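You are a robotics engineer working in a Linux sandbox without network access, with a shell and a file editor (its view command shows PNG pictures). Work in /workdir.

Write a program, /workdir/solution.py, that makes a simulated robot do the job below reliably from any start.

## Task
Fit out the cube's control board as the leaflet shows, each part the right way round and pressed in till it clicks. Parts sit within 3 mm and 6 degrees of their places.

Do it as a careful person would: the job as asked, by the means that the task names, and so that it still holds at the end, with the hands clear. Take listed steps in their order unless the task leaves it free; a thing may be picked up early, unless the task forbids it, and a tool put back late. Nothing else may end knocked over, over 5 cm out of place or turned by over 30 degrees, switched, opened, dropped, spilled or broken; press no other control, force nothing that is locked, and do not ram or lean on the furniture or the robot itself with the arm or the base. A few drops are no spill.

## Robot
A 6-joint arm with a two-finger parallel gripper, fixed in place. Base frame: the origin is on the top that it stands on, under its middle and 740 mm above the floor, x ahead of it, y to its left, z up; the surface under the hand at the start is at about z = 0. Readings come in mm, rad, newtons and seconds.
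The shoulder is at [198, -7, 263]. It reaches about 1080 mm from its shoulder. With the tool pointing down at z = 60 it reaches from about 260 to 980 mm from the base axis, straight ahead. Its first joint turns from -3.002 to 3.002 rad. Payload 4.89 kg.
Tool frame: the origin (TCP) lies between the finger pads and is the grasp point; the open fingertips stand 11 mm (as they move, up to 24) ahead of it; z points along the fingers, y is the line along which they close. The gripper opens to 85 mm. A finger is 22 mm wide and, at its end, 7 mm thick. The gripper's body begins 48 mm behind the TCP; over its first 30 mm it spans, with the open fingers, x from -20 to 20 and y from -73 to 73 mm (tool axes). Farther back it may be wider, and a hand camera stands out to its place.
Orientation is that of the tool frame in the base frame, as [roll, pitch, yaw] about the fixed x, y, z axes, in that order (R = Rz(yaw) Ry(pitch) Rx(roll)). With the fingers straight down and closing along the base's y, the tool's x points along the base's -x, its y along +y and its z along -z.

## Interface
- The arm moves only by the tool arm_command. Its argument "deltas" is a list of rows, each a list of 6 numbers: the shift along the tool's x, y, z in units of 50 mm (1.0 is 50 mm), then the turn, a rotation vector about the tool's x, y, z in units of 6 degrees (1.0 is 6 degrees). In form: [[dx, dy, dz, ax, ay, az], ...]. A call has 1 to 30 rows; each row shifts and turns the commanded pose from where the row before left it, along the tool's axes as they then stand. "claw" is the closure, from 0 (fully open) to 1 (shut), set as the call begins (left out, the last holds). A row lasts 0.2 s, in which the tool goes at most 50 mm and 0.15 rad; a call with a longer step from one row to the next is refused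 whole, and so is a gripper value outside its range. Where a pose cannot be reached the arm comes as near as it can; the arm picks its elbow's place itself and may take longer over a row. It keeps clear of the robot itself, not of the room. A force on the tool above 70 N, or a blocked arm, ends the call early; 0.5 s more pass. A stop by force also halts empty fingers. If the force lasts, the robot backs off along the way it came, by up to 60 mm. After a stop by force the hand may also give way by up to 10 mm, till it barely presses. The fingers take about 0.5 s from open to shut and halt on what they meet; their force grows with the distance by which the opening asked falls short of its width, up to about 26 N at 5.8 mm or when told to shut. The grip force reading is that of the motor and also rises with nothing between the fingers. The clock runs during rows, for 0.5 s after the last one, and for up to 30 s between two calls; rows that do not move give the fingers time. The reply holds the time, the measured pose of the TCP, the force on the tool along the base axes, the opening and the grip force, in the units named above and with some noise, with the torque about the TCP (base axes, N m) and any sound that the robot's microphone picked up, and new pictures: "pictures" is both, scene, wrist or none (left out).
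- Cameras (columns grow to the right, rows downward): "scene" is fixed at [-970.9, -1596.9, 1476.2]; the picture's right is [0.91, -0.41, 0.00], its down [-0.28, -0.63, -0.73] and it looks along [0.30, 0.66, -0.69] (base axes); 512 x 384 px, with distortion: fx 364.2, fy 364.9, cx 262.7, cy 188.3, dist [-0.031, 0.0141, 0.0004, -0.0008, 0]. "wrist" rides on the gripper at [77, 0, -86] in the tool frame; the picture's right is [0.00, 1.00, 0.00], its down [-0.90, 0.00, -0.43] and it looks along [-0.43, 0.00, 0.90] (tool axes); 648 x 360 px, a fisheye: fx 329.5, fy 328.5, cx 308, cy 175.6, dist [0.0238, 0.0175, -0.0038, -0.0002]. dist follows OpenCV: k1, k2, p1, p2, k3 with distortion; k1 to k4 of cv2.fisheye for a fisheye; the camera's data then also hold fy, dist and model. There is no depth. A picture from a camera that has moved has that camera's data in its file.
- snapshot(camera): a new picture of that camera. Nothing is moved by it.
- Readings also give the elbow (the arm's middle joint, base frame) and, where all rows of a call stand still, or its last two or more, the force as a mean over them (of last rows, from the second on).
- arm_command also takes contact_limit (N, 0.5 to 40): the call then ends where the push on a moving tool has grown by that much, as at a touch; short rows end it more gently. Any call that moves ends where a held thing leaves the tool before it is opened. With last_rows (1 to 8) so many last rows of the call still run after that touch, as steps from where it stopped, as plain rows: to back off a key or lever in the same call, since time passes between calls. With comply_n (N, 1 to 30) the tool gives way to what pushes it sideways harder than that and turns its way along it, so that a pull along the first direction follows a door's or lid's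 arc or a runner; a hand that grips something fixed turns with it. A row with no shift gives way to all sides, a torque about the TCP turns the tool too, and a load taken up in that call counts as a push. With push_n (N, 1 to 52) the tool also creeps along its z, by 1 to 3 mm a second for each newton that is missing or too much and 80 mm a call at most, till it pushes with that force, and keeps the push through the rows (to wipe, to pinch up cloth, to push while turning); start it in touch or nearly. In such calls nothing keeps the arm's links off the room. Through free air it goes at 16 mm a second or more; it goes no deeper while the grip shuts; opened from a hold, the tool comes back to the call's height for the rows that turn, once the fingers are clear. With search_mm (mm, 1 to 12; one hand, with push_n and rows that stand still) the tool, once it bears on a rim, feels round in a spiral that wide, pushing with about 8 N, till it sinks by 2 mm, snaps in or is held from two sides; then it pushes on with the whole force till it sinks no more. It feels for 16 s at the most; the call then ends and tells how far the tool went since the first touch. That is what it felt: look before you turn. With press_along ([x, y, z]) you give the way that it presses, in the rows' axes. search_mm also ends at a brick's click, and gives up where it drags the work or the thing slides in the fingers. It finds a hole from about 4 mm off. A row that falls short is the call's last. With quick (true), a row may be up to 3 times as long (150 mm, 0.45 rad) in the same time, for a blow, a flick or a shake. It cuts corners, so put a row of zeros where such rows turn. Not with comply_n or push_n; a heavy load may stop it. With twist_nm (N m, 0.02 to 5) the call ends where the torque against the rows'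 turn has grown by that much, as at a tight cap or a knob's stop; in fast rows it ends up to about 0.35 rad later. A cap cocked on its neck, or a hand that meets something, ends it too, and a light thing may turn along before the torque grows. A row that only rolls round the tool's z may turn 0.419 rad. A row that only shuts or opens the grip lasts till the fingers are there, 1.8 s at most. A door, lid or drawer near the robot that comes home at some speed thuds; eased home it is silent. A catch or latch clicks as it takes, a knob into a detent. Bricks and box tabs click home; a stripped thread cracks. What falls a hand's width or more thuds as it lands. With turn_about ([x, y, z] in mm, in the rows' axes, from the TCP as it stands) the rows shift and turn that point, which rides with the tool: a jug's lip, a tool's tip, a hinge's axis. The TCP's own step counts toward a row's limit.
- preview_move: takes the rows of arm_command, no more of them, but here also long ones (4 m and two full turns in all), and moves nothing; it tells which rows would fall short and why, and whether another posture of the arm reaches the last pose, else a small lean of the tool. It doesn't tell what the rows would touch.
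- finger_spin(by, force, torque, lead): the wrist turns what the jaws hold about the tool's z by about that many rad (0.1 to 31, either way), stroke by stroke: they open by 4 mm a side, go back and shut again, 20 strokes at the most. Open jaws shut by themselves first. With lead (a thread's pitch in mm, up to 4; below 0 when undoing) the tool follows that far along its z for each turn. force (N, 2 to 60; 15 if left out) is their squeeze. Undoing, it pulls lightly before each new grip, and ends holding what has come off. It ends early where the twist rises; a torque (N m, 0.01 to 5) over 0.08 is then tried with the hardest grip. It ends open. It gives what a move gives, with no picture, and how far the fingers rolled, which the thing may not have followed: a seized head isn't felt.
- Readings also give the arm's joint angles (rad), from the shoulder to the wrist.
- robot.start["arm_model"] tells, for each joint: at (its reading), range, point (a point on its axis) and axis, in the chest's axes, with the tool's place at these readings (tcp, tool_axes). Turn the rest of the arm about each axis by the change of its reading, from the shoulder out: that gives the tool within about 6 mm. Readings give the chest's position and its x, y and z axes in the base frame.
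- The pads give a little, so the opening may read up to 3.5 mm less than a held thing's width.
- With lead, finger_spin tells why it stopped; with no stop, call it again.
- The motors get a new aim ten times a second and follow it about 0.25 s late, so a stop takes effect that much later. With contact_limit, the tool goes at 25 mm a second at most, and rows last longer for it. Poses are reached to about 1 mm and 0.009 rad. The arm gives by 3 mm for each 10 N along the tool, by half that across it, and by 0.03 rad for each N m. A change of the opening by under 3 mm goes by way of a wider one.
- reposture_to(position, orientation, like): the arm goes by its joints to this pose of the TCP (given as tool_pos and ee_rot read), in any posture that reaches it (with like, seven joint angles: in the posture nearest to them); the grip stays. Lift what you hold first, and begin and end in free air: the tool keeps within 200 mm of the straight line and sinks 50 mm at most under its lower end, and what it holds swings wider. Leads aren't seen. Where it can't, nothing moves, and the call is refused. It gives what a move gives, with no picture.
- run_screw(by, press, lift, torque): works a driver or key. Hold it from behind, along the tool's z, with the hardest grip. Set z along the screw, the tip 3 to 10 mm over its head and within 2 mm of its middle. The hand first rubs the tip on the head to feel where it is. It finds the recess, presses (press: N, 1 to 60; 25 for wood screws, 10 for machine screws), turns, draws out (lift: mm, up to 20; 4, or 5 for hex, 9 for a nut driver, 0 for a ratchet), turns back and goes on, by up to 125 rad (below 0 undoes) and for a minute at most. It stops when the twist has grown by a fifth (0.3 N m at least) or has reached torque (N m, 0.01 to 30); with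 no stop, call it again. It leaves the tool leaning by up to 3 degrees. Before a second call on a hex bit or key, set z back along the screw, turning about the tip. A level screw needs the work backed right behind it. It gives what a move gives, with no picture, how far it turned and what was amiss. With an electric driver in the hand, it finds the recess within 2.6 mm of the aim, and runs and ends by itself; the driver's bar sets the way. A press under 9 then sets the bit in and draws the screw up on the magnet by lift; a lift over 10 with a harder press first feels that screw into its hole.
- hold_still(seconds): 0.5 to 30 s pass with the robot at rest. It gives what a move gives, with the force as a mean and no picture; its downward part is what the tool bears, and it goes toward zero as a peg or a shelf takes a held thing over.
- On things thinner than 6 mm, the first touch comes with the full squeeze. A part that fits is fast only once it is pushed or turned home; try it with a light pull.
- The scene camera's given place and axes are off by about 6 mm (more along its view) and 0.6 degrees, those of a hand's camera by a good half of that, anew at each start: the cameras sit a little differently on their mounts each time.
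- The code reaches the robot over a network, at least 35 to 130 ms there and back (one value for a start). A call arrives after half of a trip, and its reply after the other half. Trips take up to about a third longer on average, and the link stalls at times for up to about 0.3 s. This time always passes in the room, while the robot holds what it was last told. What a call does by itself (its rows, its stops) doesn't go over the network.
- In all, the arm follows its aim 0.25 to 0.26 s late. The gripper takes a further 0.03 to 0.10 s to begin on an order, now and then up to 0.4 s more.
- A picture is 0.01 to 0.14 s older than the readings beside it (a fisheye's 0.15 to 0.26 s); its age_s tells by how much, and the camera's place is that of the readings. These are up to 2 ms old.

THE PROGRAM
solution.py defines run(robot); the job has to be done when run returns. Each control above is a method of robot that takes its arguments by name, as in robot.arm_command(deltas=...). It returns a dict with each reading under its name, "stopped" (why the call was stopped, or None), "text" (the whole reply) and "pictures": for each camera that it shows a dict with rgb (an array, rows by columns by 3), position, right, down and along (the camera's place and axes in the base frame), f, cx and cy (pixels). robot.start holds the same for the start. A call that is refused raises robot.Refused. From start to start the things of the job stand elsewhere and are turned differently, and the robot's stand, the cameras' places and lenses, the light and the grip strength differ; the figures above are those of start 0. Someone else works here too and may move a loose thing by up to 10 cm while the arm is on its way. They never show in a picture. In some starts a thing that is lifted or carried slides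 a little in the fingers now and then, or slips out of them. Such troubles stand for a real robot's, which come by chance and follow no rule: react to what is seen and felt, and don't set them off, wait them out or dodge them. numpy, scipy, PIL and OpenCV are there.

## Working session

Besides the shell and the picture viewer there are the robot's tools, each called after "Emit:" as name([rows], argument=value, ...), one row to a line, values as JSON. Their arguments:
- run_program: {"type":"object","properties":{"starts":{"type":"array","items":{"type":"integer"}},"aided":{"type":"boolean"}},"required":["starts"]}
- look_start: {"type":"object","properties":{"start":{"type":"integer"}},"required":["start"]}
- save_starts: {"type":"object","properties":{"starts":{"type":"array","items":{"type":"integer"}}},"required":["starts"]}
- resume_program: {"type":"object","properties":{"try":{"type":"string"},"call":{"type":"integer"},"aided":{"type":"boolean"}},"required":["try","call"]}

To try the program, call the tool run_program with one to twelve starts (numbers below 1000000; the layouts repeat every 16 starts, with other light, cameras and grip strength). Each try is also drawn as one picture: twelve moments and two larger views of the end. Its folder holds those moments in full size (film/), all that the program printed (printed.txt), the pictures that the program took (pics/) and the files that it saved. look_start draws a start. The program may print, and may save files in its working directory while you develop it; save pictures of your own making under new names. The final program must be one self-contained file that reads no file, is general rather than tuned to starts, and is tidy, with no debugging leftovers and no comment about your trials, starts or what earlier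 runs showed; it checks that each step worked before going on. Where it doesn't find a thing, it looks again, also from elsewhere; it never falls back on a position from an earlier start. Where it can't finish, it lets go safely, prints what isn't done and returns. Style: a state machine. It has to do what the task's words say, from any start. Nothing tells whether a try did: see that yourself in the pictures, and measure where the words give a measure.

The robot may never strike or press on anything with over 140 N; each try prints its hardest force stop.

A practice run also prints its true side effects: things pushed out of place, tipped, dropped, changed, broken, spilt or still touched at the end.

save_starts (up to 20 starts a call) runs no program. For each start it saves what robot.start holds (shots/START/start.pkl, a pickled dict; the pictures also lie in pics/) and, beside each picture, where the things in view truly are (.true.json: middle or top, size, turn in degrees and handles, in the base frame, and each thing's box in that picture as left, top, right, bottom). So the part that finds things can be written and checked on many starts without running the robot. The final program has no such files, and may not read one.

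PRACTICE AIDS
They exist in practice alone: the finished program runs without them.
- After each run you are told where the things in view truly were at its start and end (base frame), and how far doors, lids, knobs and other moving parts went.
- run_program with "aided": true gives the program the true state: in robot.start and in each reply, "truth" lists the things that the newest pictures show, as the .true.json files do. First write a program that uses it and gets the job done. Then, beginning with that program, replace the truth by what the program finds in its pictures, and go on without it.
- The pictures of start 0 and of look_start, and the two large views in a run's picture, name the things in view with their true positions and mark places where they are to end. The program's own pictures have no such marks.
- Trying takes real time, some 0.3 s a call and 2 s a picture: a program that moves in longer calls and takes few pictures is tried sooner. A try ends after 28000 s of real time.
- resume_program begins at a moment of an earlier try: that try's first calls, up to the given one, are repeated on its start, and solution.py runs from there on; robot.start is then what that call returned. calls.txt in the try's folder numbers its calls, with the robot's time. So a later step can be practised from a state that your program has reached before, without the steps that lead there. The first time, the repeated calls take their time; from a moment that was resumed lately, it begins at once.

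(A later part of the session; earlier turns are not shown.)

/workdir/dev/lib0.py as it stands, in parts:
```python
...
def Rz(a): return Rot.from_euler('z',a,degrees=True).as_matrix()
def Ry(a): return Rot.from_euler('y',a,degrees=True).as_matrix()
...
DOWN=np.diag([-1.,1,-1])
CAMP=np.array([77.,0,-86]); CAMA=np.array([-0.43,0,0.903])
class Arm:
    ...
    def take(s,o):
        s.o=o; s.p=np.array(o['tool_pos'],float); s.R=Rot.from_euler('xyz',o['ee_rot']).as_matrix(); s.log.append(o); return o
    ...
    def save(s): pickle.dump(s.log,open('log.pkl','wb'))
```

Emit:
run_program(starts=[0], aided=true)

```text
start 0: the program ran to its end; ended at 35 s after 19 calls; force stops 0; side effects: none; picture: runs/003_start0/film.png
truly, at the start (base frame, mm): control board middle [300.0, -480.0, 19.0], turned -90.0 degrees; black processor module middle [224.0, -192.0, 7.0], turned 36.0 degrees; green regulator module middle [34.0, -428.0, 11.0], turned 64.0 degrees; purple gyro module middle [378.0, -272.0, 7.0], turned 97.0 degrees; blue radio module middle [328.0, -128.0, 7.0], turned -108.0 degrees; white display module middle [426.0, -91.0, 8.0], turned 124.0 degrees; red driver module middle [392.0, -195.0, 13.0], turned -21.0 degrees; red driver module middle [147.0, -234.0, 13.0], turned -48.0 degrees; red driver module middle [284.0, -265.0, 13.0], turned -58.0 degrees; yellow fuse middle [376.0, -700.0, 2.0], turned 127.0 degrees; yellow fuse middle [427.0, -414.0, 2.0], turned -37.0 degrees; yellow fuse middle [197.0, -713.0, 12.0], turned 106.0 degrees; green terminal block middle [80.0, -764.0, 12.0], turned 114.0 degrees; green terminal block middle [159.0, -713.0, 12.0], turned 11.0 degrees; green terminal block middle [444.0, -923.0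, 7.0], turned -48.0 degrees; orange terminal block middle [184.0, -451.0, 7.0], turned 129.0 degrees
truly, at the end (base frame, mm): control board middle [300.0, -480.0, 19.0], turned -90.0 degrees; black processor module middle [224.0, -192.0, 7.0], turned 36.0 degrees; green regulator module middle [34.0, -428.0, 11.0], turned 64.0 degrees; purple gyro module middle [378.0, -272.0, 7.0], turned 97.0 degrees; blue radio module middle [328.0, -128.0, 7.0], turned -108.0 degrees; white display module middle [426.0, -91.0, 8.0], turned 124.0 degrees; red driver module middle [392.0, -195.0, 13.0], turned -21.0 degrees; red driver module middle [147.0, -234.0, 13.0], turned -48.0 degrees; red driver module middle [284.0, -265.0, 13.0], turned -58.0 degrees; yellow fuse middle [376.0, -700.0, 2.0], turned 127.0 degrees; yellow fuse middle [427.0, -414.0, 2.0], turned -37.0 degrees; yellow fuse middle [197.0, -713.0, 12.0], turned 106.0 degrees; green terminal block middle [80.0, -764.0, 12.0], turned 114.0 degrees; green terminal block middle [159.0, -713.0, 12.0], turned 11.0 degrees; green terminal block middle [444.0, -923.0, 7.0], turned -48.0 degrees; orange terminal block middle [184.0, -451.0, 7.0], turned 129.0 degrees
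3.1 aim [ 372.1 -380.    74.3] err [-0.65  0.3  -0.68] [-0.02  0.07 -0.02] F [0.4, -0.2, -0.1] w 85.3 0.0 None 
[{'name': 'control board', 'centre': [300.0, -480.0, 19.0], 'size': [304.0, 184.0, 38.0], 'yaw': -90.0, 'tilt': 0, 'foot_top_z': [0.0, 38.0]}, {'name': 'black processor module', 'centre': [224.0, -192.0, 7.0], 'size': [32.0, 58.0, 14.0], 'yaw': 36.0, 'tilt': 0, 'foot_top_z': [0.0, 15.0]}, {'name': 'green regulator module', 'centre': [34.0, -428.0, 11.0], 'size': [28.0, 46.0, 22.0], 'yaw': 64.0, 'tilt': 0, 'foot_top_z': [0.0, 22.0]}, {'name': 'purple gyro module', 'centre': [378.0, -272.0, 7.0], 'size': [26.0, 26.0, 14.0], 'yaw': 97.0, 'tilt': 0, 'foot_top_z': [0.0, 14.0]}, {'name': 'blue radio module', 'centre': [328.0, -128.0, 7.0], 'size': [26.0, 40.0, 14.0], 'yaw': -108.0, 'tilt': 0, 'foot_top_z': [0.0, 15.0]}, {'name': 'white display module', 'centre': [426.0, -91.0, 8.0], 'size': [38.0, 38.0, 15.0], 'yaw': 124.0, 'tilt': 0, 'foot_top_z': [0.0, 15.0]}, {'name': 'red driver module', 'centre': [392.0, -195.0, 13.0], 'size': [28.0, 36.0, 25.0], 'yaw': -21.0, 'tilt': 0, 'foot_top_z': [0.0, 25.0]}, {'name': 'red driver module', 'centre': [147.0, -234.0, 13.0], 'size': [28.0, 36.0, 25.0], 'yaw': -48.0, 'tilt': 0, 'foot_top_z': [0.0, 25.0]}, {'name': 'red driver module', 'centre': [284.0, -265.0, 13.0], 'size': [28.0, 36.0, 25.0], 'yaw': -58.0, 'tilt': 0, 'foot_top_z': [0.0, 25.0]}, {'name': 'yellow fuse', 'centre': [376.0, -700.0, 2.0], 'size': [19.0, 5.0, 21.0], 'yaw': 127.0, 'tilt': 86, 'foot_top_z': [-1.0, 6.0]}, {'name': 'yellow fuse', 'centre': [427.0, -414.0, 2.0], 'size': [19.0, 5.0, 21.0], 'yaw': -37.0, 'tilt': 86, 'foot_top_z': [-1.0, 6.0]}, {'name': 'orange terminal block', 'centre': [184.0, -451.0, 7.0], 'size': [12.0, 14.0, 24.0], 'yaw': 129.0, 'tilt':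 90, 'foot_top_z': [0.0, 14.0]}, {'name': 'teal relay', 'centre': [162.0, -586.0, 13.0], 'size': [20.0, 16.0, 26.0], 'yaw': -108.0, 'tilt': 0, 'foot_top_z': [0.0, 26.0]}, {'name': 'grey knob', 'centre': [426.0, -715.0, 8.0], 'size': [18.0, 18.0, 16.0], 'yaw': 98.0, 'tilt': 0, 'foot_top_z': [0.0, 16.0]}, {'name': 'leaflet', 'centre': [558.0, -391.0, 133.0], 'size': [420.0, 193.0, 265.0], 'yaw': -89.0, 'tilt': 0, 'foot_top_z': [0.0, 265.0]}, {'name': 'connector holder', 'centre': [265.0, -747.0, 9.0], 'size': [128.0, 136.0, 17.0], 'yaw': -90.0, 'tilt': 0, 'foot_top_z': [0.0, 17.0]}]
19 t 34.7 aim [ 300 -480  250] err [-1.8 -0.4  1.6] [ 0.09 -0.11  0.32] F [-0.5, -0.7, -0.3] w 85.3 0.1 None
```

```bash
cd /workdir; ls runs/003_start0 runs/003_start0/pics; cut -c1-400 runs/003_start0/printed.txt; head -5 runs/003_start0/calls.txt | cut -c1-300
cat > dev/mont.py <<'EOF'
import sys,cv2,numpy as np,glob
def mont(ims,cols,out,sc=1.0):
    ims=[cv2.resize(i,None,fx=sc,fy=sc,interpolation=cv2.INTER_CUBIC if sc>1 else cv2.INTER_AREA) if sc!=1 else i for i in ims]
    h=max(i.shape[0] for i in ims); w=max(i.shape[1] for i in ims)
    ims=[np.pad(i,((0,h-i.shape[0]),(0,w-i.shape[1]),(0,0))) for i in ims]
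    while len(ims)%cols: ims.append(np.zeros_like(ims[0]))
    cv2.imwrite(out,np.vstack([np.hstack(ims[i:i+cols]) for i in range(0,len(ims),cols)]))
if __name__=='__main__':
    run,idx,cols,sc=sys.argv[1],eval(sys.argv[2]),int(sys.argv[3]),float(sys.argv[4])
    fs=sorted(glob.glob(glob.glob(f'/workdir/runs/{run}*')[0]+'/pics/*wrist.png'))
    ims=[cv2.imread(fs[i]) for i in idx]
    if len(sys.argv)>6: ims=[i[::-1,::-1].copy() for i in ims]
    for i,im in zip(idx,ims): cv2.putText(im,str(i)+' '+fs[i].split('/')[-1][:3],(3,14),0,.5,(0,255,255),1)
    mont(ims,cols,'/workdir/pics/'+sys.argv[5]+'.png',sc)
EOF
python3 dev/mont.py 003 "[4,3,2,7,6,5,10,9,8]" 3 1 a r;  python3 dev/mont.py 003 "[17,16,15,14,13,12,11,1]" 3 1 b r
```

```text
runs/003_start0:
calls.txt
film
film.png
log.pkl
pics
printed.txt
solution.py

runs/003_start0/pics:
000_scene.json
000_scene.png
000_wrist.json
000_wrist.png
001_wrist.json
001_wrist.png
002_wrist.json
002_wrist.png
003_wrist.json
003_wrist.png
005_wrist.json
005_wrist.png
006_wrist.json
006_wrist.png
007_wrist.json
007_wrist.png
009_wrist.json
009_wrist.png
010_wrist.json
010_wrist.png
011_wrist.json
011_wrist.png
013_wrist.json
013_wrist.png
015_wrist.json
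015_wrist.png
017_wrist.json
017_wrist.png
018_wrist.json
018_wrist.png
019_wrist.json
019_wrist.png
021_wrist.json
021_wrist.png
022_wrist.json
022_wrist.png
023_wrist.json
023_wrist.png
['stopped', 'text', 't', 'tool_pos', 'ee_rot', 'ft_force', 'torque', 'grip_width', 'grasp_force', 'joint angles', 'elbow', 'chest position', 'chest axes', 'truth', 'pictures', 'arm_model'] ['Refused', 'start']
1 t 2.0 aim [ 381.3 -480.   278.2] err [0.49 0.2  0.48] [0.07 0.18 0.04] F [0.1, 0.0, 0.3] w 85.3 0.2 None 
t: 2.0
tool_pos: [381.8, -479.8, 278.7]
ee_rot: [3.14, 0.695, -3.142]
ft_force: [0.1, 0.0, 0.3]
mean force: [0.97, 0.31, 0.21]
torque: [-0.03, -0.03, 0.01]
grip_width: 85.3
grasp_force: 0.2
joint angles: [-1.503, 0.162, 0.0, 2.016, 2.231, 0.878, -1.485]
elbow: [72.8, -69.4, 681.7]
joints allow a turn about the tool's z of: [4.538, -1.571]
chest position: [-0.2, -0.0, 262.8]
chest axes: [[1.0, 0.0, 0.0], [0.0, 1.0, 0.0], [0.0, 0.0, 1.0]]
2 t 4.0 aim [ 564.1 -610.   292.1] err [-0.54 -0.6   0.35] [ 0.03 -0.11  0.11] F [-0.1, 0.1, -0.1] w 85.3 0.0 None 
3 t 5.6 aim [ 564.1 -480.   292.1] err [ 1.66 -0.7   0.35] [-0.16  0.12 -0.1 ] F [0.5, 0.2, -0.1] w 85.3 0.2 None 
4 t 7.2 aim [ 564.1 -350.   292.1] err [0.46 1.1  0.25] [-0.16  0.12 -0.1 ] F [0.5, -0.9, -0.9] w 85.3 0.0 None 
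5 t 9.6 aim [ 514.1 -610.   217.1] err [-0.04 -0.9  -1.55] [-0.16 -0.28  0.07] F [0.3, 0.5, 0.2] w 85.3 0.0 None 
6 t 11.2 aim [ 514.1 -480.   217.1] err [-0.94 -0.3   1.45] [ 0.38 -0.22 -0.  ] F [0.0, 0.3, -0.6] w 85.3 0.0 None 
7 t 12.9 aim [ 514.1 -350.   217.1] err [ 0.16  0.   -0.85] [ 0.07  0.01 -0.03] F [-0.6, -0.9, -0.9] w 85.3 0.1 None 
8 t 15.3 aim [ 464.1 -610.   147.1] err [-0.74  0.5   1.15] [0.07 0.01 0.09] F [-0.2, -0.8, -0.2] w 85.3 0.2 None 
9 t 16.9 aim [ 464.1 -480.   147.1] err [ 0.76  0.1  -0.25] [-0.07  0.01 -0.15] F [-0.5, 0.4, -0.1] w 85.3 0.1 None 
10 t 18.5 aim [ 464.1 -350.   147.1] err [0.76 0.4  0.45] [-0.07  0.01 -0.15] F [0.1, 0.2, 1.1] w 85.3 0.0 None 
11 t 20.5 aim [ 300 -480  250] err [ 0.1 -1.1 -0.4] [0.07 0.12 0.26] F [0.2, -0.6, -0.5] w 85.3 0.1 None 
12 t 22.9 aim [ 334.9 -480.   167.7] err [ 0.01  0.4  -0.42] [-0.25  0.13 -0.02] F [0.0, -0.2, 0.7] w 85.3 0.1 None 
13 t 24.7 aim [ 292.1 -580.    74.3] err [ 0.15 -0.1  -0.48] [ 0.03  0.07 -0.1 ] F [0.4, 0.0, 0.6] w 85.3 0.0 None 
14 t 26.3 aim [ 292.1 -480.    74.3] err [ 0.05 -0.4   0.42] [ 0.09 -0.22  0.01] F [0.0, 0.6, 0.9] w 85.3 0.1 None 
15 t 27.9 aim [ 292.1 -380.    74.3] err [-0.55 -0.3  -0.48] [-0.02  0.07 -0.02] F [0.5, 1.1, -0.7] w 85.3 0.1 None 
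16 t 29.9 aim [ 372.1 -580.    74.3] err [-0.45  1.4   0.92] [ 0.09  0.07 -0.05] F [0.5, 0.1, -0.7] w 85.3 0.1 None 
17 t 31.5 aim [ 372.1 -480.    74.3] err [ 0.45 -0.5  -1.48] [-0.02  0.07 -0.02] F [-0.5, -0.1, 0.0] w 85.3 0.0 None 
18 t 33.1 aim [ 372.1 -380.    74.3] err [-0.65  0.3  -0.68] [-0.02  0.07 -0.02] F [0.4, -0.2, -0.1] w 85.3 0.0 None 
[{'name': 'control board', 'centre': [300.0, -480.0, 19.0], 'size': [304.0, 184.0, 38.0], 'yaw': -90.0, 'tilt': 0, 'foot_top_z': [0.0, 38.0]}, {'name': 'black processor module', 'centre': [224.0, -192.0, 7.0], 'size': [32.0, 58.0, 14.0], 'yaw': 36.0, 'tilt': 0, 'foot_top_z': [0.0, 15.0]}, {'name': 'green regulator module', 'centre': [34.0, -428.0, 11.0], 'size': [28.0, 46.0, 22.0], 'yaw': 64.0, 't
19 t 34.7 aim [ 300 -480  250] err [-1.8 -0.4  1.6] [ 0.09 -0.11  0.32] F [-0.5, -0.7, -0.3] w 85.3 0.1 None 
1 2.0 s arm_command
2 4.0 s arm_command
3 5.6 s arm_command
4 7.2 s arm_command
5 9.6 s arm_command
```

View /workdir/pics/a.png

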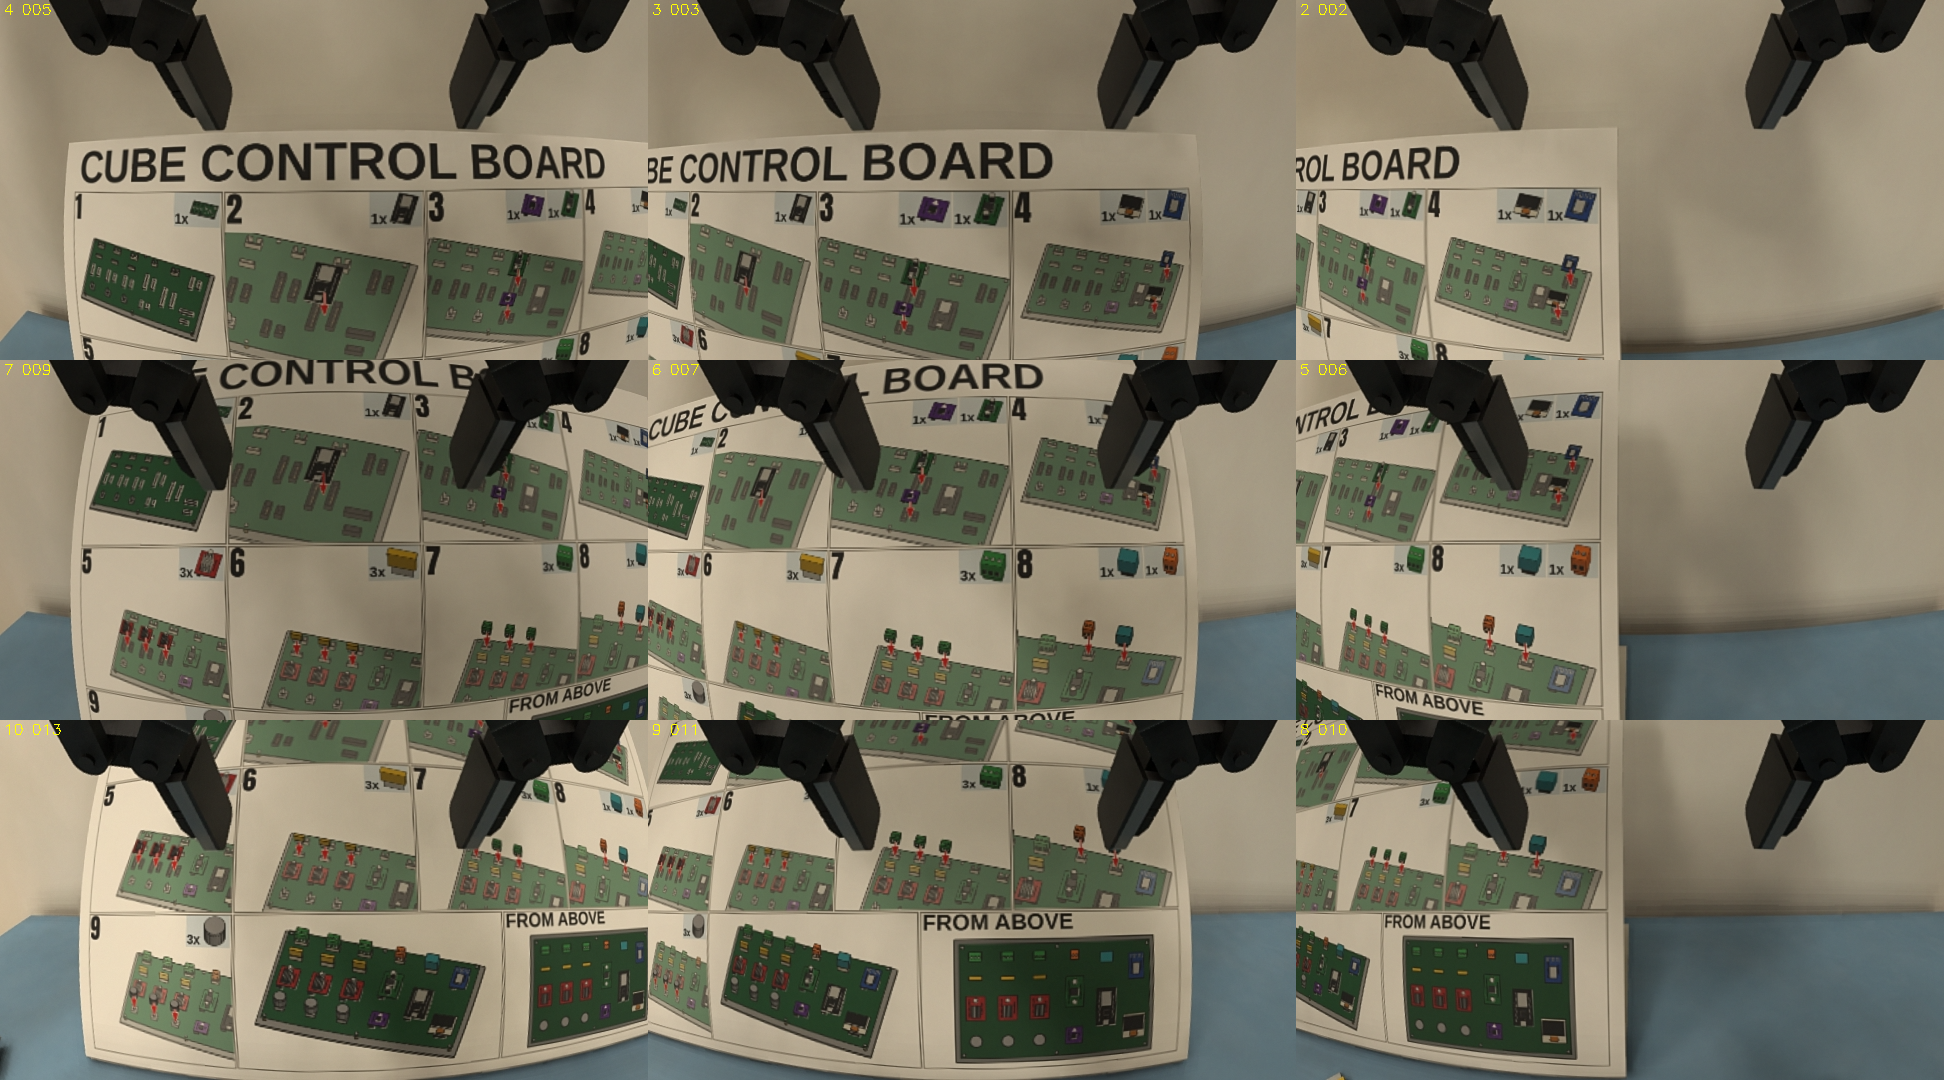

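View /workdir/pics/b.png

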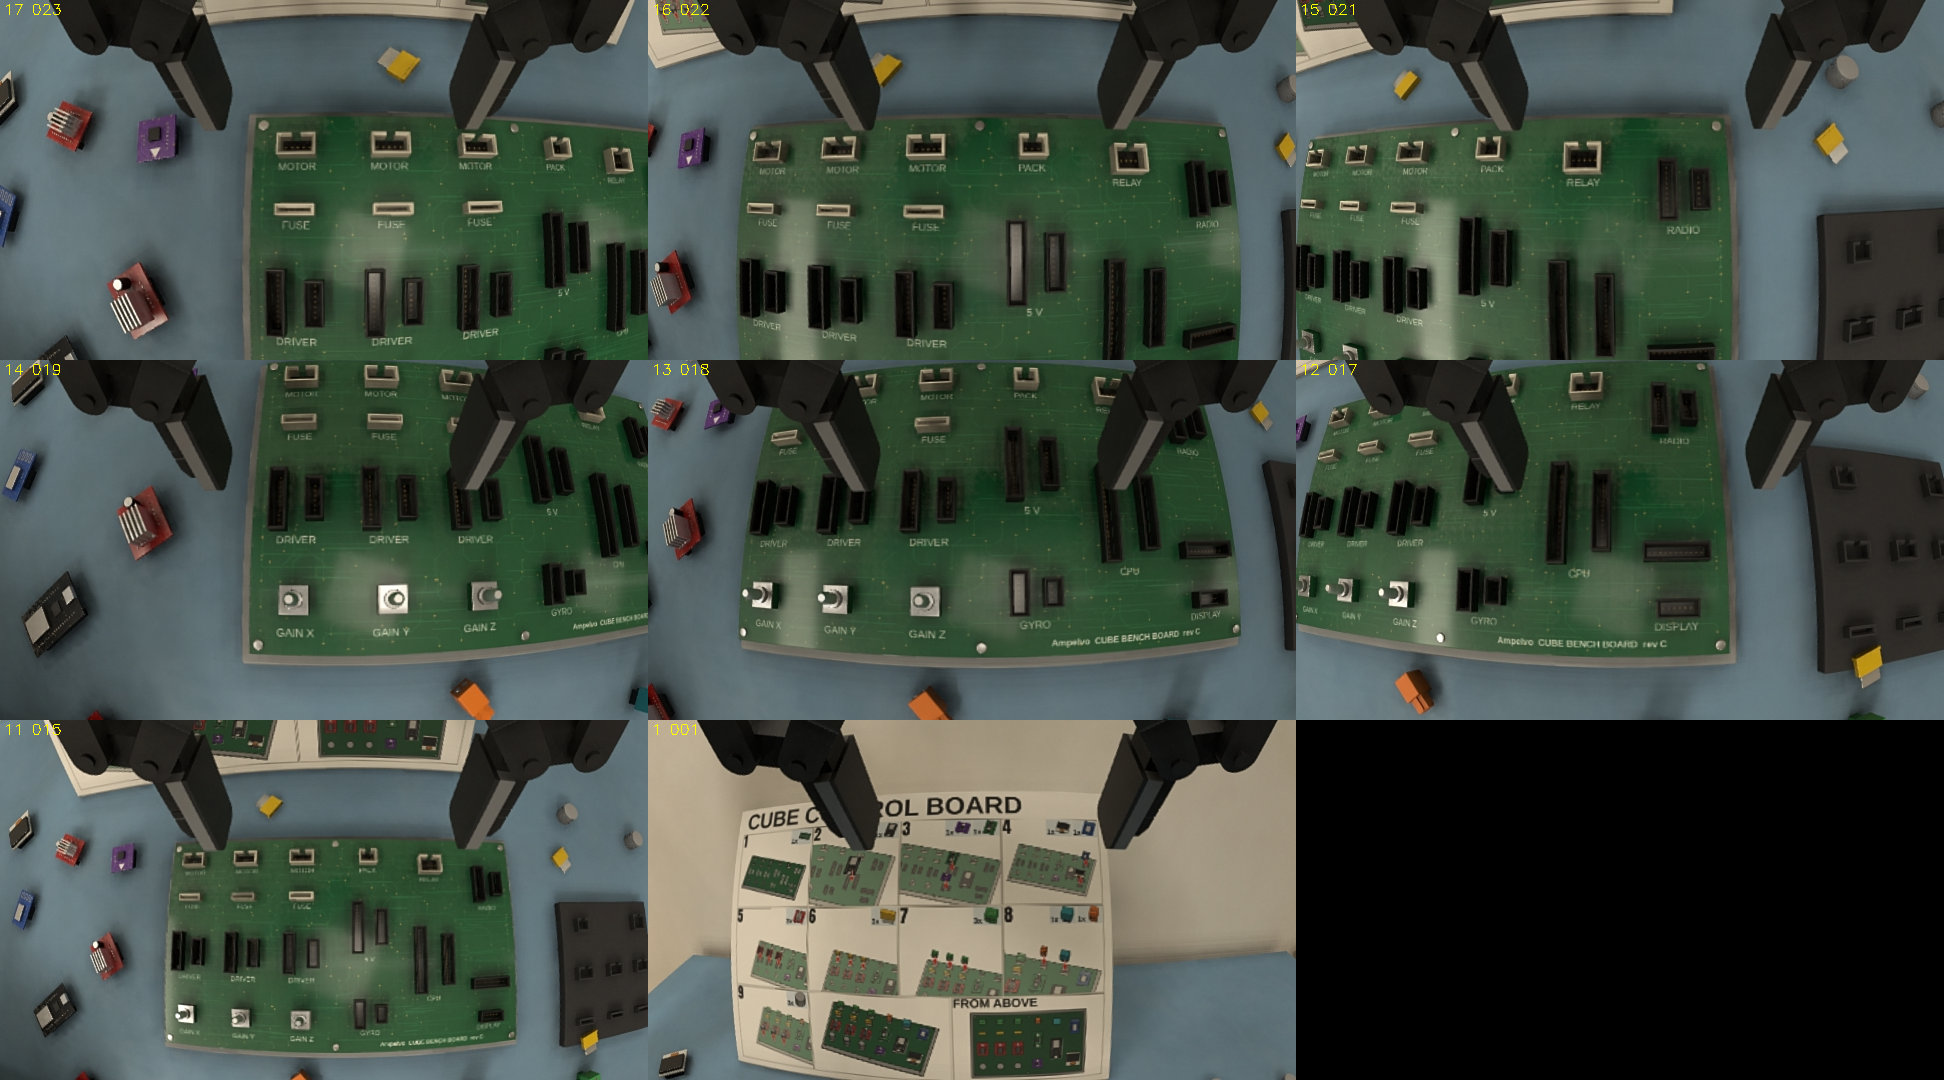

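```bash
cd /workdir; cat > dev/crop.py <<'EOF'
import sys,cv2,numpy as np,glob
from mont import mont
# crop.py out cols scale run:pic:x0,y0,x1,y1[:r] ...
ims=[]
for a in sys.argv[4:]:
    p=a.split(':')
    im=cv2.imread(glob.glob(f'/workdir/runs/{p[0]}*/pics/{p[1]}_wrist.png')[0])
    if len(p)>3: im=im[::-1,::-1]
    x0,y0,x1,y1=map(int,p[2].split(','))
    im=im[y0:y1,x0:x1]
    ims.append((255*(im/255.)**0.7).astype(np.uint8))
mont(ims,int(sys.argv[2]),f'/workdir/pics/{sys.argv[1]}.png',float(sys.argv[3]))
EOF
python3 dev/crop.py a 2 4.5 003:011:300,205,515,350:r 003:013:250,200,490,345:r 003:007:190,180,400,350:r 003:007:360,180,560,350:r
```

```text
(no output)
```

View /workdir/pics/a.png

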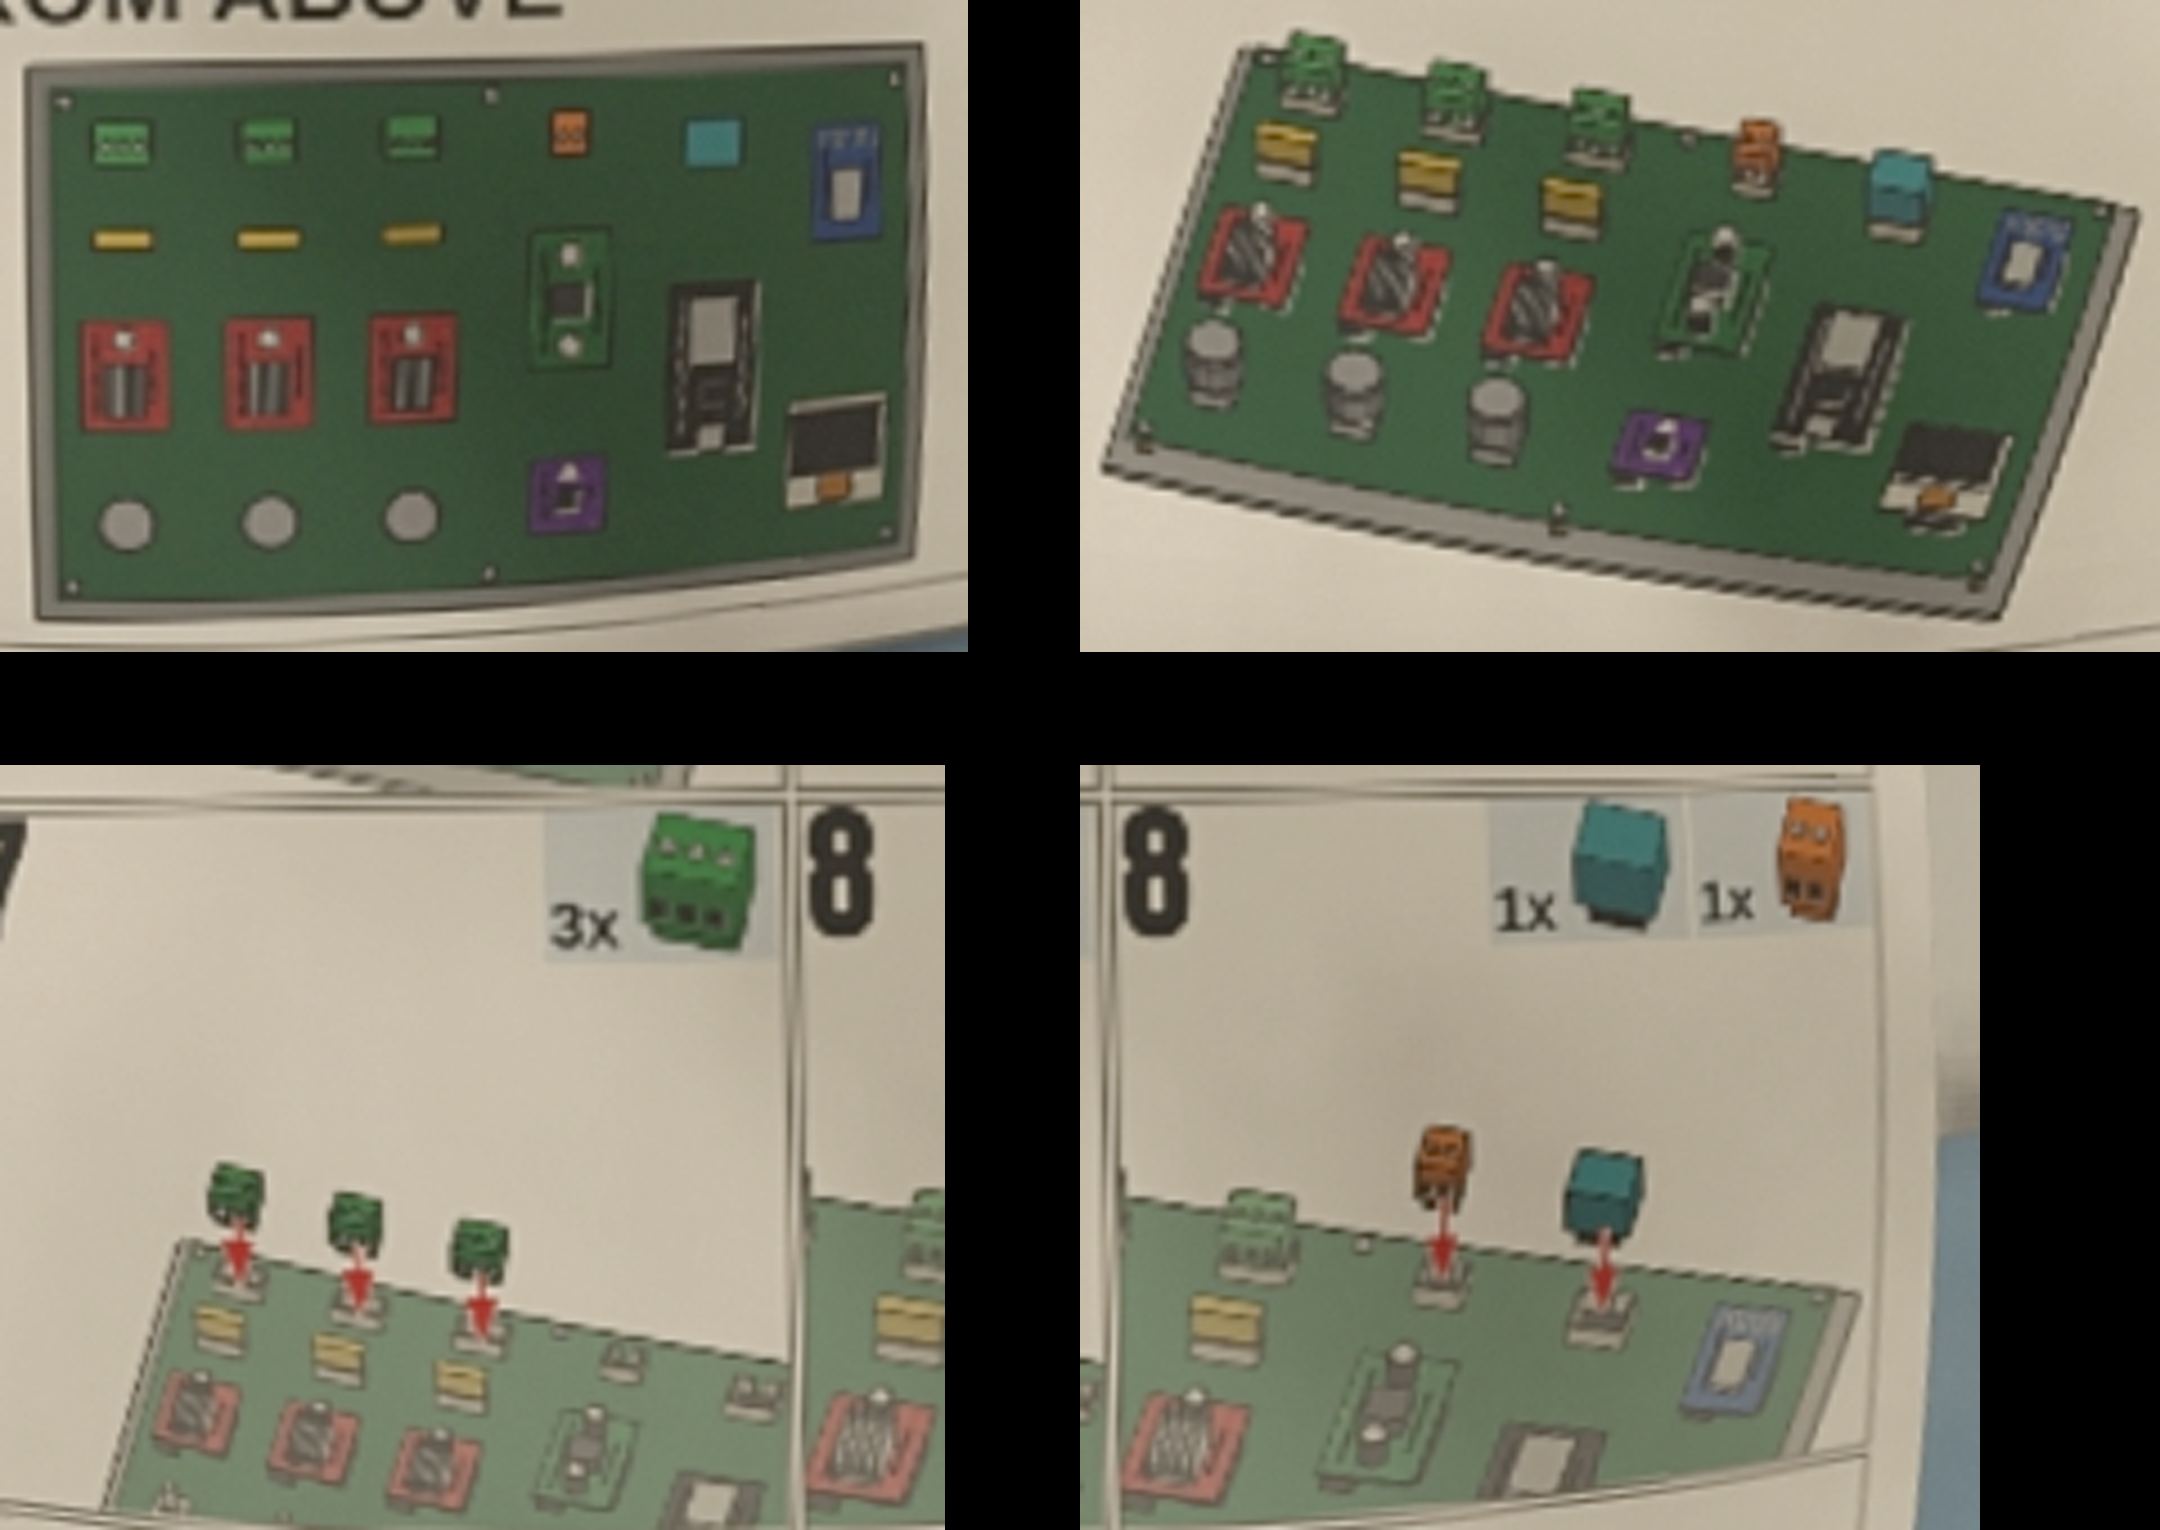

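```bash
cd /workdir
cat >> dev/lib0.py <<'EOF'
S0=np.array([60.,0,263]); L1,L2,D4,D5,D6=425.,392.,134.,100.,242.
Z=np.array([0,0,1.])
def ik(p,R):
    W=p-D6*R[:,2]-S0; r=np.hypot(W[0],W[1])
    if r<D4+20: return None
    q1=np.arctan2(W[1],W[0])-np.arcsin(D4/r)
    u=np.array([np.cos(q1),np.sin(q1),0]); n=np.array([-u[1],u[0],0])
    a=np.cross(n,R[:,2]); a/=np.linalg.norm(a)
    q5=np.arccos(n@R[:,2])
    P=W+D5*a; x,z=P@u,P[2]
    c=(x*x+z*z-L1*L1-L2*L2)/(2*L1*L2)
    if abs(c)>1: return None
    q3=np.arccos(c); q2=np.arctan2(x,z)-np.arctan2(L2*np.sin(q3),L1+L2*c)
    q4=q2+q3-np.arctan2(a[2],-a@u)
    q6=np.arctan2(np.cross(a,R[:,0])@R[:,2],a@R[:,0])
    return np.array([q1,q2,q3,q4,q5,q6])
def fk(q):
    u=np.array([np.cos(q[0]),np.sin(q[0]),0]); n=np.array([-u[1],u[0],0])
    E=S0+L1*(np.sin(q[1])*u+np.cos(q[1])*Z); P=E+L2*(np.sin(q[1]+q[2])*u+np.cos(q[1]+q[2])*Z)
    t=q[1]+q[2]-q[3]; a=-np.cos(t)*u+np.sin(t)*Z
    z=np.cos(q[4])*n+np.sin(q[4])*np.cross(a,n)
    x=np.cos(q[5])*a+np.sin(q[5])*np.cross(z,a)
    return P+D4*n-D5*a+D6*z,np.c_[x,np.cross(z,x),z]
EOF
cd dev; python3 -c "
from lib0 import *
L=pickle.load(open('../runs/003_start0/log.pkl','rb'))[::4]+[pickle.load(open(f'../shots/{s}/start.pkl','rb')) for s in range(1,16,3)]
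for o in L:
    p=np.array(o['tool_pos']);R=Rot.from_euler('xyz',o['ee_rot']).as_matrix()
    q=ik(p,R); j=np.delete(o['joint angles'],2); print(np.round(q-j,3),np.round(fk(q)[0]-p,3),np.abs(fk(q)[1]-R).max().round(4), np.round(fk(j)[0]-p,1))
    if 'wrist' in o['pictures']:
        w=o['pictures']['wrist']; print('   ',np.round(R.T@(w['position']-p),2),np.round(R.T@w['along'],4),np.round(R.T@w['right'],4))
"
```

```text
[ 0.  0.  0. -0. -0. -0.] [-0.  0. -0.] 0.0 [-0.2 -0.1  0.2]
    [ 7.68e+01  8.00e-02 -8.50e+01] [-4.299e-01  2.000e-04  9.028e-01] [-8.e-04  1.e+00 -5.e-04]
[ 0.    -0.001 -0.    -0.     0.001 -0.   ] [ 0. -0.  0.] 0.0 [-0.  -0.1 -0.4]
    [ 77.73  -0.34 -85.4 ] [-4.306e-01 -2.000e-04  9.025e-01] [-1.4e-03  1.0e+00 -5.0e-04]
[-0.001  0.001 -0.001 -0.002 -0.001 -0.001] [-0.  0. -0.] 0.0 [0.3 0.3 0.1]
    [ 77.63   0.   -85.62] [-4.290e-01 -9.000e-04  9.033e-01] [-2.e-03  1.e+00  1.e-04]
[ 0.     0.001 -0.    -0.002  0.002 -0.001] [ 0.  0. -0.] 0.0 [ 0.4 -0.4  0.5]
    [ 76.89  -0.27 -84.77] [-4.309e-01  4.000e-04  9.024e-01] [-3.e-04  1.e+00 -6.e-04]
[-0.     0.001 -0.     0.    -0.001 -0.001] [-0.  0. -0.] 0.0 [-0.2  0.1  0.2]
    [ 76.73  -0.09 -84.97] [-0.4285  0.0011  0.9036] [ 8.e-04  1.e+00 -9.e-04]
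[ 0.    -0.    -0.002 -0.     0.    -0.   ] [ 0. -0.  0.] 0.0 [-0.5 -0.3 -0.9]
    [ 77.   -0.2 -84.9] [-0.4303  0.0011  0.9027] [ 1.0e-04  1.0e+00 -1.1e-03]
[ 0.     0.001 -0.001 -0.001 -0.001  0.003] [ 0.  0. -0.] 0.0 [-0.2 -0.2 -0. ]
    [ 7.7e+01 -1.0e-02 -8.5e+01] [-4.313e-01 -9.000e-04  9.021e-01] [0.0015 1.     0.0016]
[ 0.    -0.    -0.     0.     0.     0.002] [0. 0. 0.] 0.0 [-0.1 -0.1 -0.1]
    [ 77.1   -0.19 -84.6 ] [-4.293e-01  2.000e-04  9.032e-01] [-1.e-04  1.e+00 -3.e-04]
[ 0.001  0.     0.001 -0.001  0.     0.   ] [ 0. -0.  0.] 0.0 [-0.9 -0.5  0.9]
    [ 77.1  -0.2 -85.1] [-0.4289 -0.0016  0.9034] [-6.0e-04  1.0e+00  1.5e-03]
[ 0.    -0.001 -0.     0.001  0.    -0.   ] [ 0. -0.  0.] 0.0 [-0.2 -0.  -0.6]
    [ 76.7  -0.4 -84.8] [-4.300e-01  4.000e-04  9.029e-01] [-6.e-04  1.e+00 -7.e-04]
```

```bash
cd /workdir; cat >> dev/lib0.py <<'EOF'
def leaf_clear(p,R,c,yaw):
    pts=[(p,30),(p-60*R[:,2],75),(p+R@CAMP,30),(p-130*R[:,2],45),(p-190*R[:,2],45),(p-250*R[:,2],70)]
    q=ik(p,R)
    if q is None or abs(q[5])>3.0 or q[2]>2.8: return -1
    n=np.array([-np.sin(q[0]),np.cos(q[0]),0]); a=np.cross(n,R[:,2]); a/=np.linalg.norm(a)
    W=p-D6*R[:,2]; pts+=[(W+100*a,70),(W+100*a-134*n,70)]
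    m=1e9
    for x,r in pts:
        l=Rz(-yaw)@(x-np.array([c[0],c[1],0]))
        d=max(abs(l[0])-210,l[1]-97,l[2]-265,-(l[1]+97)*0.82+l[2]*0.574)
        m=min(m,d-r)
    return m
def goto(a,p,R,**k):
    p=np.array(p,float)
    a.cp=a.p.copy(); a.cR=a.R.copy()
    h=max(p[2],a.p[2],110)
    p0=np.r_[a.p[:2],h]; p1=np.r_[p[:2],h]
    rows=a.rows(p0,a.R)
    q0,q1=ik(p0,a.R),ik(p1,R)
    n=int(np.ceil(max(np.linalg.norm(p1-p0)/40,abs(q1-q0).max()/0.11,1)))
    for i in range(1,n+1): rows+=a.rows(*fk(q0+(q1-q0)*i/n))
    rows+=a.rows(p,R)+[[0]*6]*2
    while len(rows)>30:
        a.take(a.r.arm_command(deltas=rows[:30])); rows=rows[30:]
    o=a.take(a.r.arm_command(deltas=rows,**k))
    print(len(a.log)-1,'t',o['t'],'aim',np.round(p,1),'err',np.round(a.p-p,2),np.round(np.degrees(Rot.from_matrix(a.R@R.T).as_rotvec()),2),'F',o['ft_force'],o['stopped'])
    return o
def view(a,pt,yaw,tilt,d,up=0):
    R=Rz(yaw)@Ry(-tilt)@DOWN
    ray=Ry(up)@CAMA
    p=np.array(pt,float)-R@(CAMP+ray*d)
    if leaf_clear(p,R,a.leaf[:2],a.leaf[2])<10: return False
    goto(a,p,R,pictures='wrist'); a.o['tag']=(tuple(pt),yaw,tilt); return True
EOF
cat dev/lib0.py > solution.py; cat >> solution.py <<'EOF'
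def run(robot):
    a=Arm(robot); a.leaf=(558,-391,-89)
    for yaw in (0,-60,-120,-180,60):
        for y in (-570,-390):
            view(a,(300,y,18),yaw,-8 if yaw!=0 else 15,200)
    for x in (250,350):
        for y in (-600,-520,-440,-360):
            view(a,(x,y,18),-90,-15,150) 
    for yaw in (0,-90,-180): view(a,(265,-747,10),yaw,0,175)
    things=[((224,-192,10),36),((34,-428,12),64),((378,-272,8),97),((328,-128,8),-108),((426,-91,8),124),((284,-265,13),-58),((184,-451,7),129),((162,-586,13),-108),((159,-713,12),11),((376,-700,3),127),((426,-715,8),0),((444,-923,7),-48)]
    for pt,y0 in things:
        az=np.degrees(np.arctan2(pt[1],pt[0]-60))-20
        ys=sorted(((y0+20+90*k-az+180)%360-180)+az for k in range(4))
        view(a,pt,ys[0],-10,158,5)
        for y in ys:
            view(a,pt,y,48,85,12) or view(a,pt,y,30,100,14) or view(a,pt,y-40,30,100,14)
    a.save()
EOF
```

```text
(no output)
```

Emit:
run_program(starts=[0], aided=true)

```text
start 0: the program ran to its end; ended at 336 s after 86 calls; force stops 0; side effects: none; picture: runs/004_start0/film.png
truly, at the start (base frame, mm): control board middle [300.0, -480.0, 19.0], turned -90.0 degrees; black processor module middle [224.0, -192.0, 7.0], turned 36.0 degrees; green regulator module middle [34.0, -428.0, 11.0], turned 64.0 degrees; purple gyro module middle [378.0, -272.0, 7.0], turned 97.0 degrees; blue radio module middle [328.0, -128.0, 7.0], turned -108.0 degrees; white display module middle [426.0, -91.0, 8.0], turned 124.0 degrees; red driver module middle [392.0, -195.0, 13.0], turned -21.0 degrees; red driver module middle [147.0, -234.0, 13.0], turned -48.0 degrees; red driver module middle [284.0, -265.0, 13.0], turned -58.0 degrees; yellow fuse middle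 [376.0, -700.0, 2.0], turned 127.0 degrees; yellow fuse middle [427.0, -414.0, 2.0], turned -37.0 degrees; yellow fuse middle [197.0, -713.0, 12.0], turned 106.0 degrees; green terminal block middle [80.0, -764.0, 12.0], turned 114.0 degrees; green terminal block middle [159.0, -713.0, 12.0], turned 11.0 degrees; green terminal block middle [444.0, -923.0, 7.0], turned -48.0 degrees; orange terminal block middle [184.0, -451.0, 7.0], turned 129.0 degrees
truly, at the end (base frame, mm): control board middle [300.0, -480.0, 19.0], turned -90.0 degrees; black processor module middle [224.0, -192.0, 7.0], turned 36.0 degrees; green regulator module middle [34.0, -428.0, 11.0], turned 64.0 degrees; red driver module middle [147.0, -234.0, 13.0], turned -48.0 degrees; green terminal block middle [444.0, -923.0, 7.0], turned -48.0 degrees; connector holder middle [265.0, -747.0, 9.0], turned -90.0 degrees
  64.3] err [-0.1   1.32  1.47] [-0.01 -0.09 -0.11] F [0.6, -0.2, 0.4] None
60 t 208.3 aim [ 149.1 -430.    47.3] err [ 0.03 -0.39  0.51] [-0.09  0.27  0.24] F [-0.2, -0.1, -0.1] None
61 t 213.9 aim [ 163.  -485.9   47.3] err [ 0.39 -0.17 -1.39] [-0.    0.02 -0.35] F [0.4, -0.1, 0.3] None
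62 t 218.3 aim [ 218.9 -472.    47.3] err [-1.93  0.29 52.81] [ 3.56  2.09 -3.13] F [0.2, -0.1, -0.6] None
63 t 223.1 aim [ 205.  -416.1   47.3] err [-0.79  1.37 -0.69] [-0.3  -0.07  0.04] F [-0.4, 0.7, -0.1] None
64 t 225.7 aim [ 188.8 -551.8   52. ] err [ 0.74 -0.75 -0.47] [0.03 0.   0.01] F [-1.5, 0.2, -0.8] None
66 t 236.3 aim [ 121.3 -587.4   53.3] err [-1.08 -0.68 -0.59] [0.33 0.03 0.16] F [0.2, -0.3, 1.3] None
67 t 241.6 aim [ 163.4 -626.7   53.3] err [-0.32 -0.68  0.51] [-0.19  0.21 -0.16] F [-0.4, -0.1, 0.1] None
68 t 247.0 aim [ 202.7 -584.6   53.3] err [-0.22  1.58 -0.79] [-0.02 -0.13  0.07] F [0.1, 0.2, -0.3] None
70 t 257.6 aim [ 142.4 -685.4   69.3] err [-0.22 -0.4   0.17] [-0.12  0.03 -0.09] F [0.0, 0.6, -1.0] None
71 t 261.8 aim [ 138.  -678.1   52.3] err [-1.11 -0.23 -0.29] [ 0.08 -0.11 -0.17] F [-0.3, 0.3, 0.1] None
72 t 267.0 aim [ 124.1 -734.    52.3] err [2.13 0.59 0.41] [0.02 0.23 0.02] F [0.0, 0.1, 0.4] None
73 t 271.6 aim [ 180.  -747.9   52.3] err [0.21 0.43 0.11] [-0.05 -0.28  0.3 ] F [-0.5, 0.1, -0.9] None
74 t 277.0 aim [ 193.9 -692.    52.3] err [-0.53  0.01  1.11] [ 0.07  0.16 -0.05] F [0.1, 0.6, -0.5] None
76 t 288.3 aim [ 349.  -682.5   60.3] err [ 0.4  -0.54 -0.43] [ 0.16 -0.13 -0.08] F [0.2, 0.3, 0.3] None
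77 t 292.9 aim [ 341.8 -677.8   43.3] err [-0.13  1.11  0.01] [-0.11  0.43 -0.15] F [0.5, 0.5, -0.5] None
78 t 298.5 aim [ 353.8 -734.2   43.3] err [ 0.49 -0.83 -0.09] [-0.09 -0.11  0.28] F [0.0, 0.3, 0.1] None
79 t 303.1 aim [ 410.2 -722.2   43.3] err [-0.47  0.19  0.81] [-0.02 -0.14 -0.14] F [-0.9, -0.1, -0.4] None
80 t 308.7 aim [ 398.2 -665.8   43.3] err [ 0.01  0.63 -0.09] [ 0.07 -0.03 -0.23] F [0.7, 0.5, 0.1] None
81 t 311.1 aim [ 440.9 -674.2   47. ] err [ 0.44 -0.94  0.83] [-0.06  0.11  0.04] F [0.4, 0.4, 0.3] None
83 t 321.3 aim [ 385.2 -729.9   47. ] err [-0.76 -0.14 -0.57] [-0.1   0.05  0.16] F [0.7, 0.0, 0.2] None
84 t 326.4 aim [ 439.9 -753.3   48.3] err [ 1.16  0.19 -0.89] [ 0.25 -0.06  0.16] F [-0.2, 0.0, 0.4] None
85 t 331.6 aim [ 464.3 -701.1   48.3] err [-0.19 -0.04  1.31] [-0.17 -0.26 -0.31] F [0.3, 0.7, 0.1] None
86 t 335.6 aim [ 480.  -942.1   47.3] err [ 1.92 -0.27 -0.79] [0.09 0.13 0.14] F [-0.7, -0.5, -0.1] None
```

```bash
cd /workdir; ls runs; cut -c1-150 runs/004*/printed.txt | awk 'NR%6==0'
```

```text
002_start1
003_start0
004_start0
6 t 17.0 aim [ 297.9 -393.7  112.9] err [-0.77  0.68  0.57] [-0.13 -0.03 -0.02] F [0.2, -0.1, -0.3] None
13 t 43.1 aim [ 250.  -544.9   62.5] err [0.8  0.67 1.17] [ 0.01 -0.02  0.12] F [0.4, 0.0, 0.6] None
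19 t 58.6 aim [ 350.  -384.9   62.5] err [ 0.   -0.23 -0.63] [ 0.13 -0.02  0.01] F [0.3, 0.4, -0.6] None
26 t 83.6 aim [ 246.8 -158.2   50.3] err [-37.19 -81.38  68.11] [ -37.12    8.62 -165.07] F [-1.1, -0.1, 0.5] None
34 t 103.7 aim [ 349.3 -286.6   65.3] err [-342.21 -164.48  -17.33] [-24.51  27.9   12.38] F [-0.6, -1.2, 0.0] None
43 t 127.2 aim [ 329.4 -168.7   48.3] err [ 1.18 -1.48 59.61] [ 0.4  -0.51 -0.72] F [-0.2, -0.2, -0.2] None
51 t 164.2 aim [415.5 -48.8  47. ] err [-0.09  0.83 -1.57] [ 0.09 -0.26 -0.25] F [-0.6, 0.0, -0.2] None
59 t 204.8 aim [ 156.4 -434.4   64.3] err [-0.1   1.32  1.47] [-0.01 -0.09 -0.11] F [0.6, -0.2, 0.4] None
66 t 236.3 aim [ 121.3 -587.4   53.3] err [-1.08 -0.68 -0.59] [0.33 0.03 0.16] F [0.2, -0.3, 1.3] None
73 t 271.6 aim [ 180.  -747.9   52.3] err [0.21 0.43 0.11] [-0.05 -0.28  0.3 ] F [-0.5, 0.1, -0.9] None
80 t 308.7 aim [ 398.2 -665.8   43.3] err [ 0.01  0.63 -0.09] [ 0.07 -0.03 -0.23] F [0.7, 0.5, 0.1] None
```

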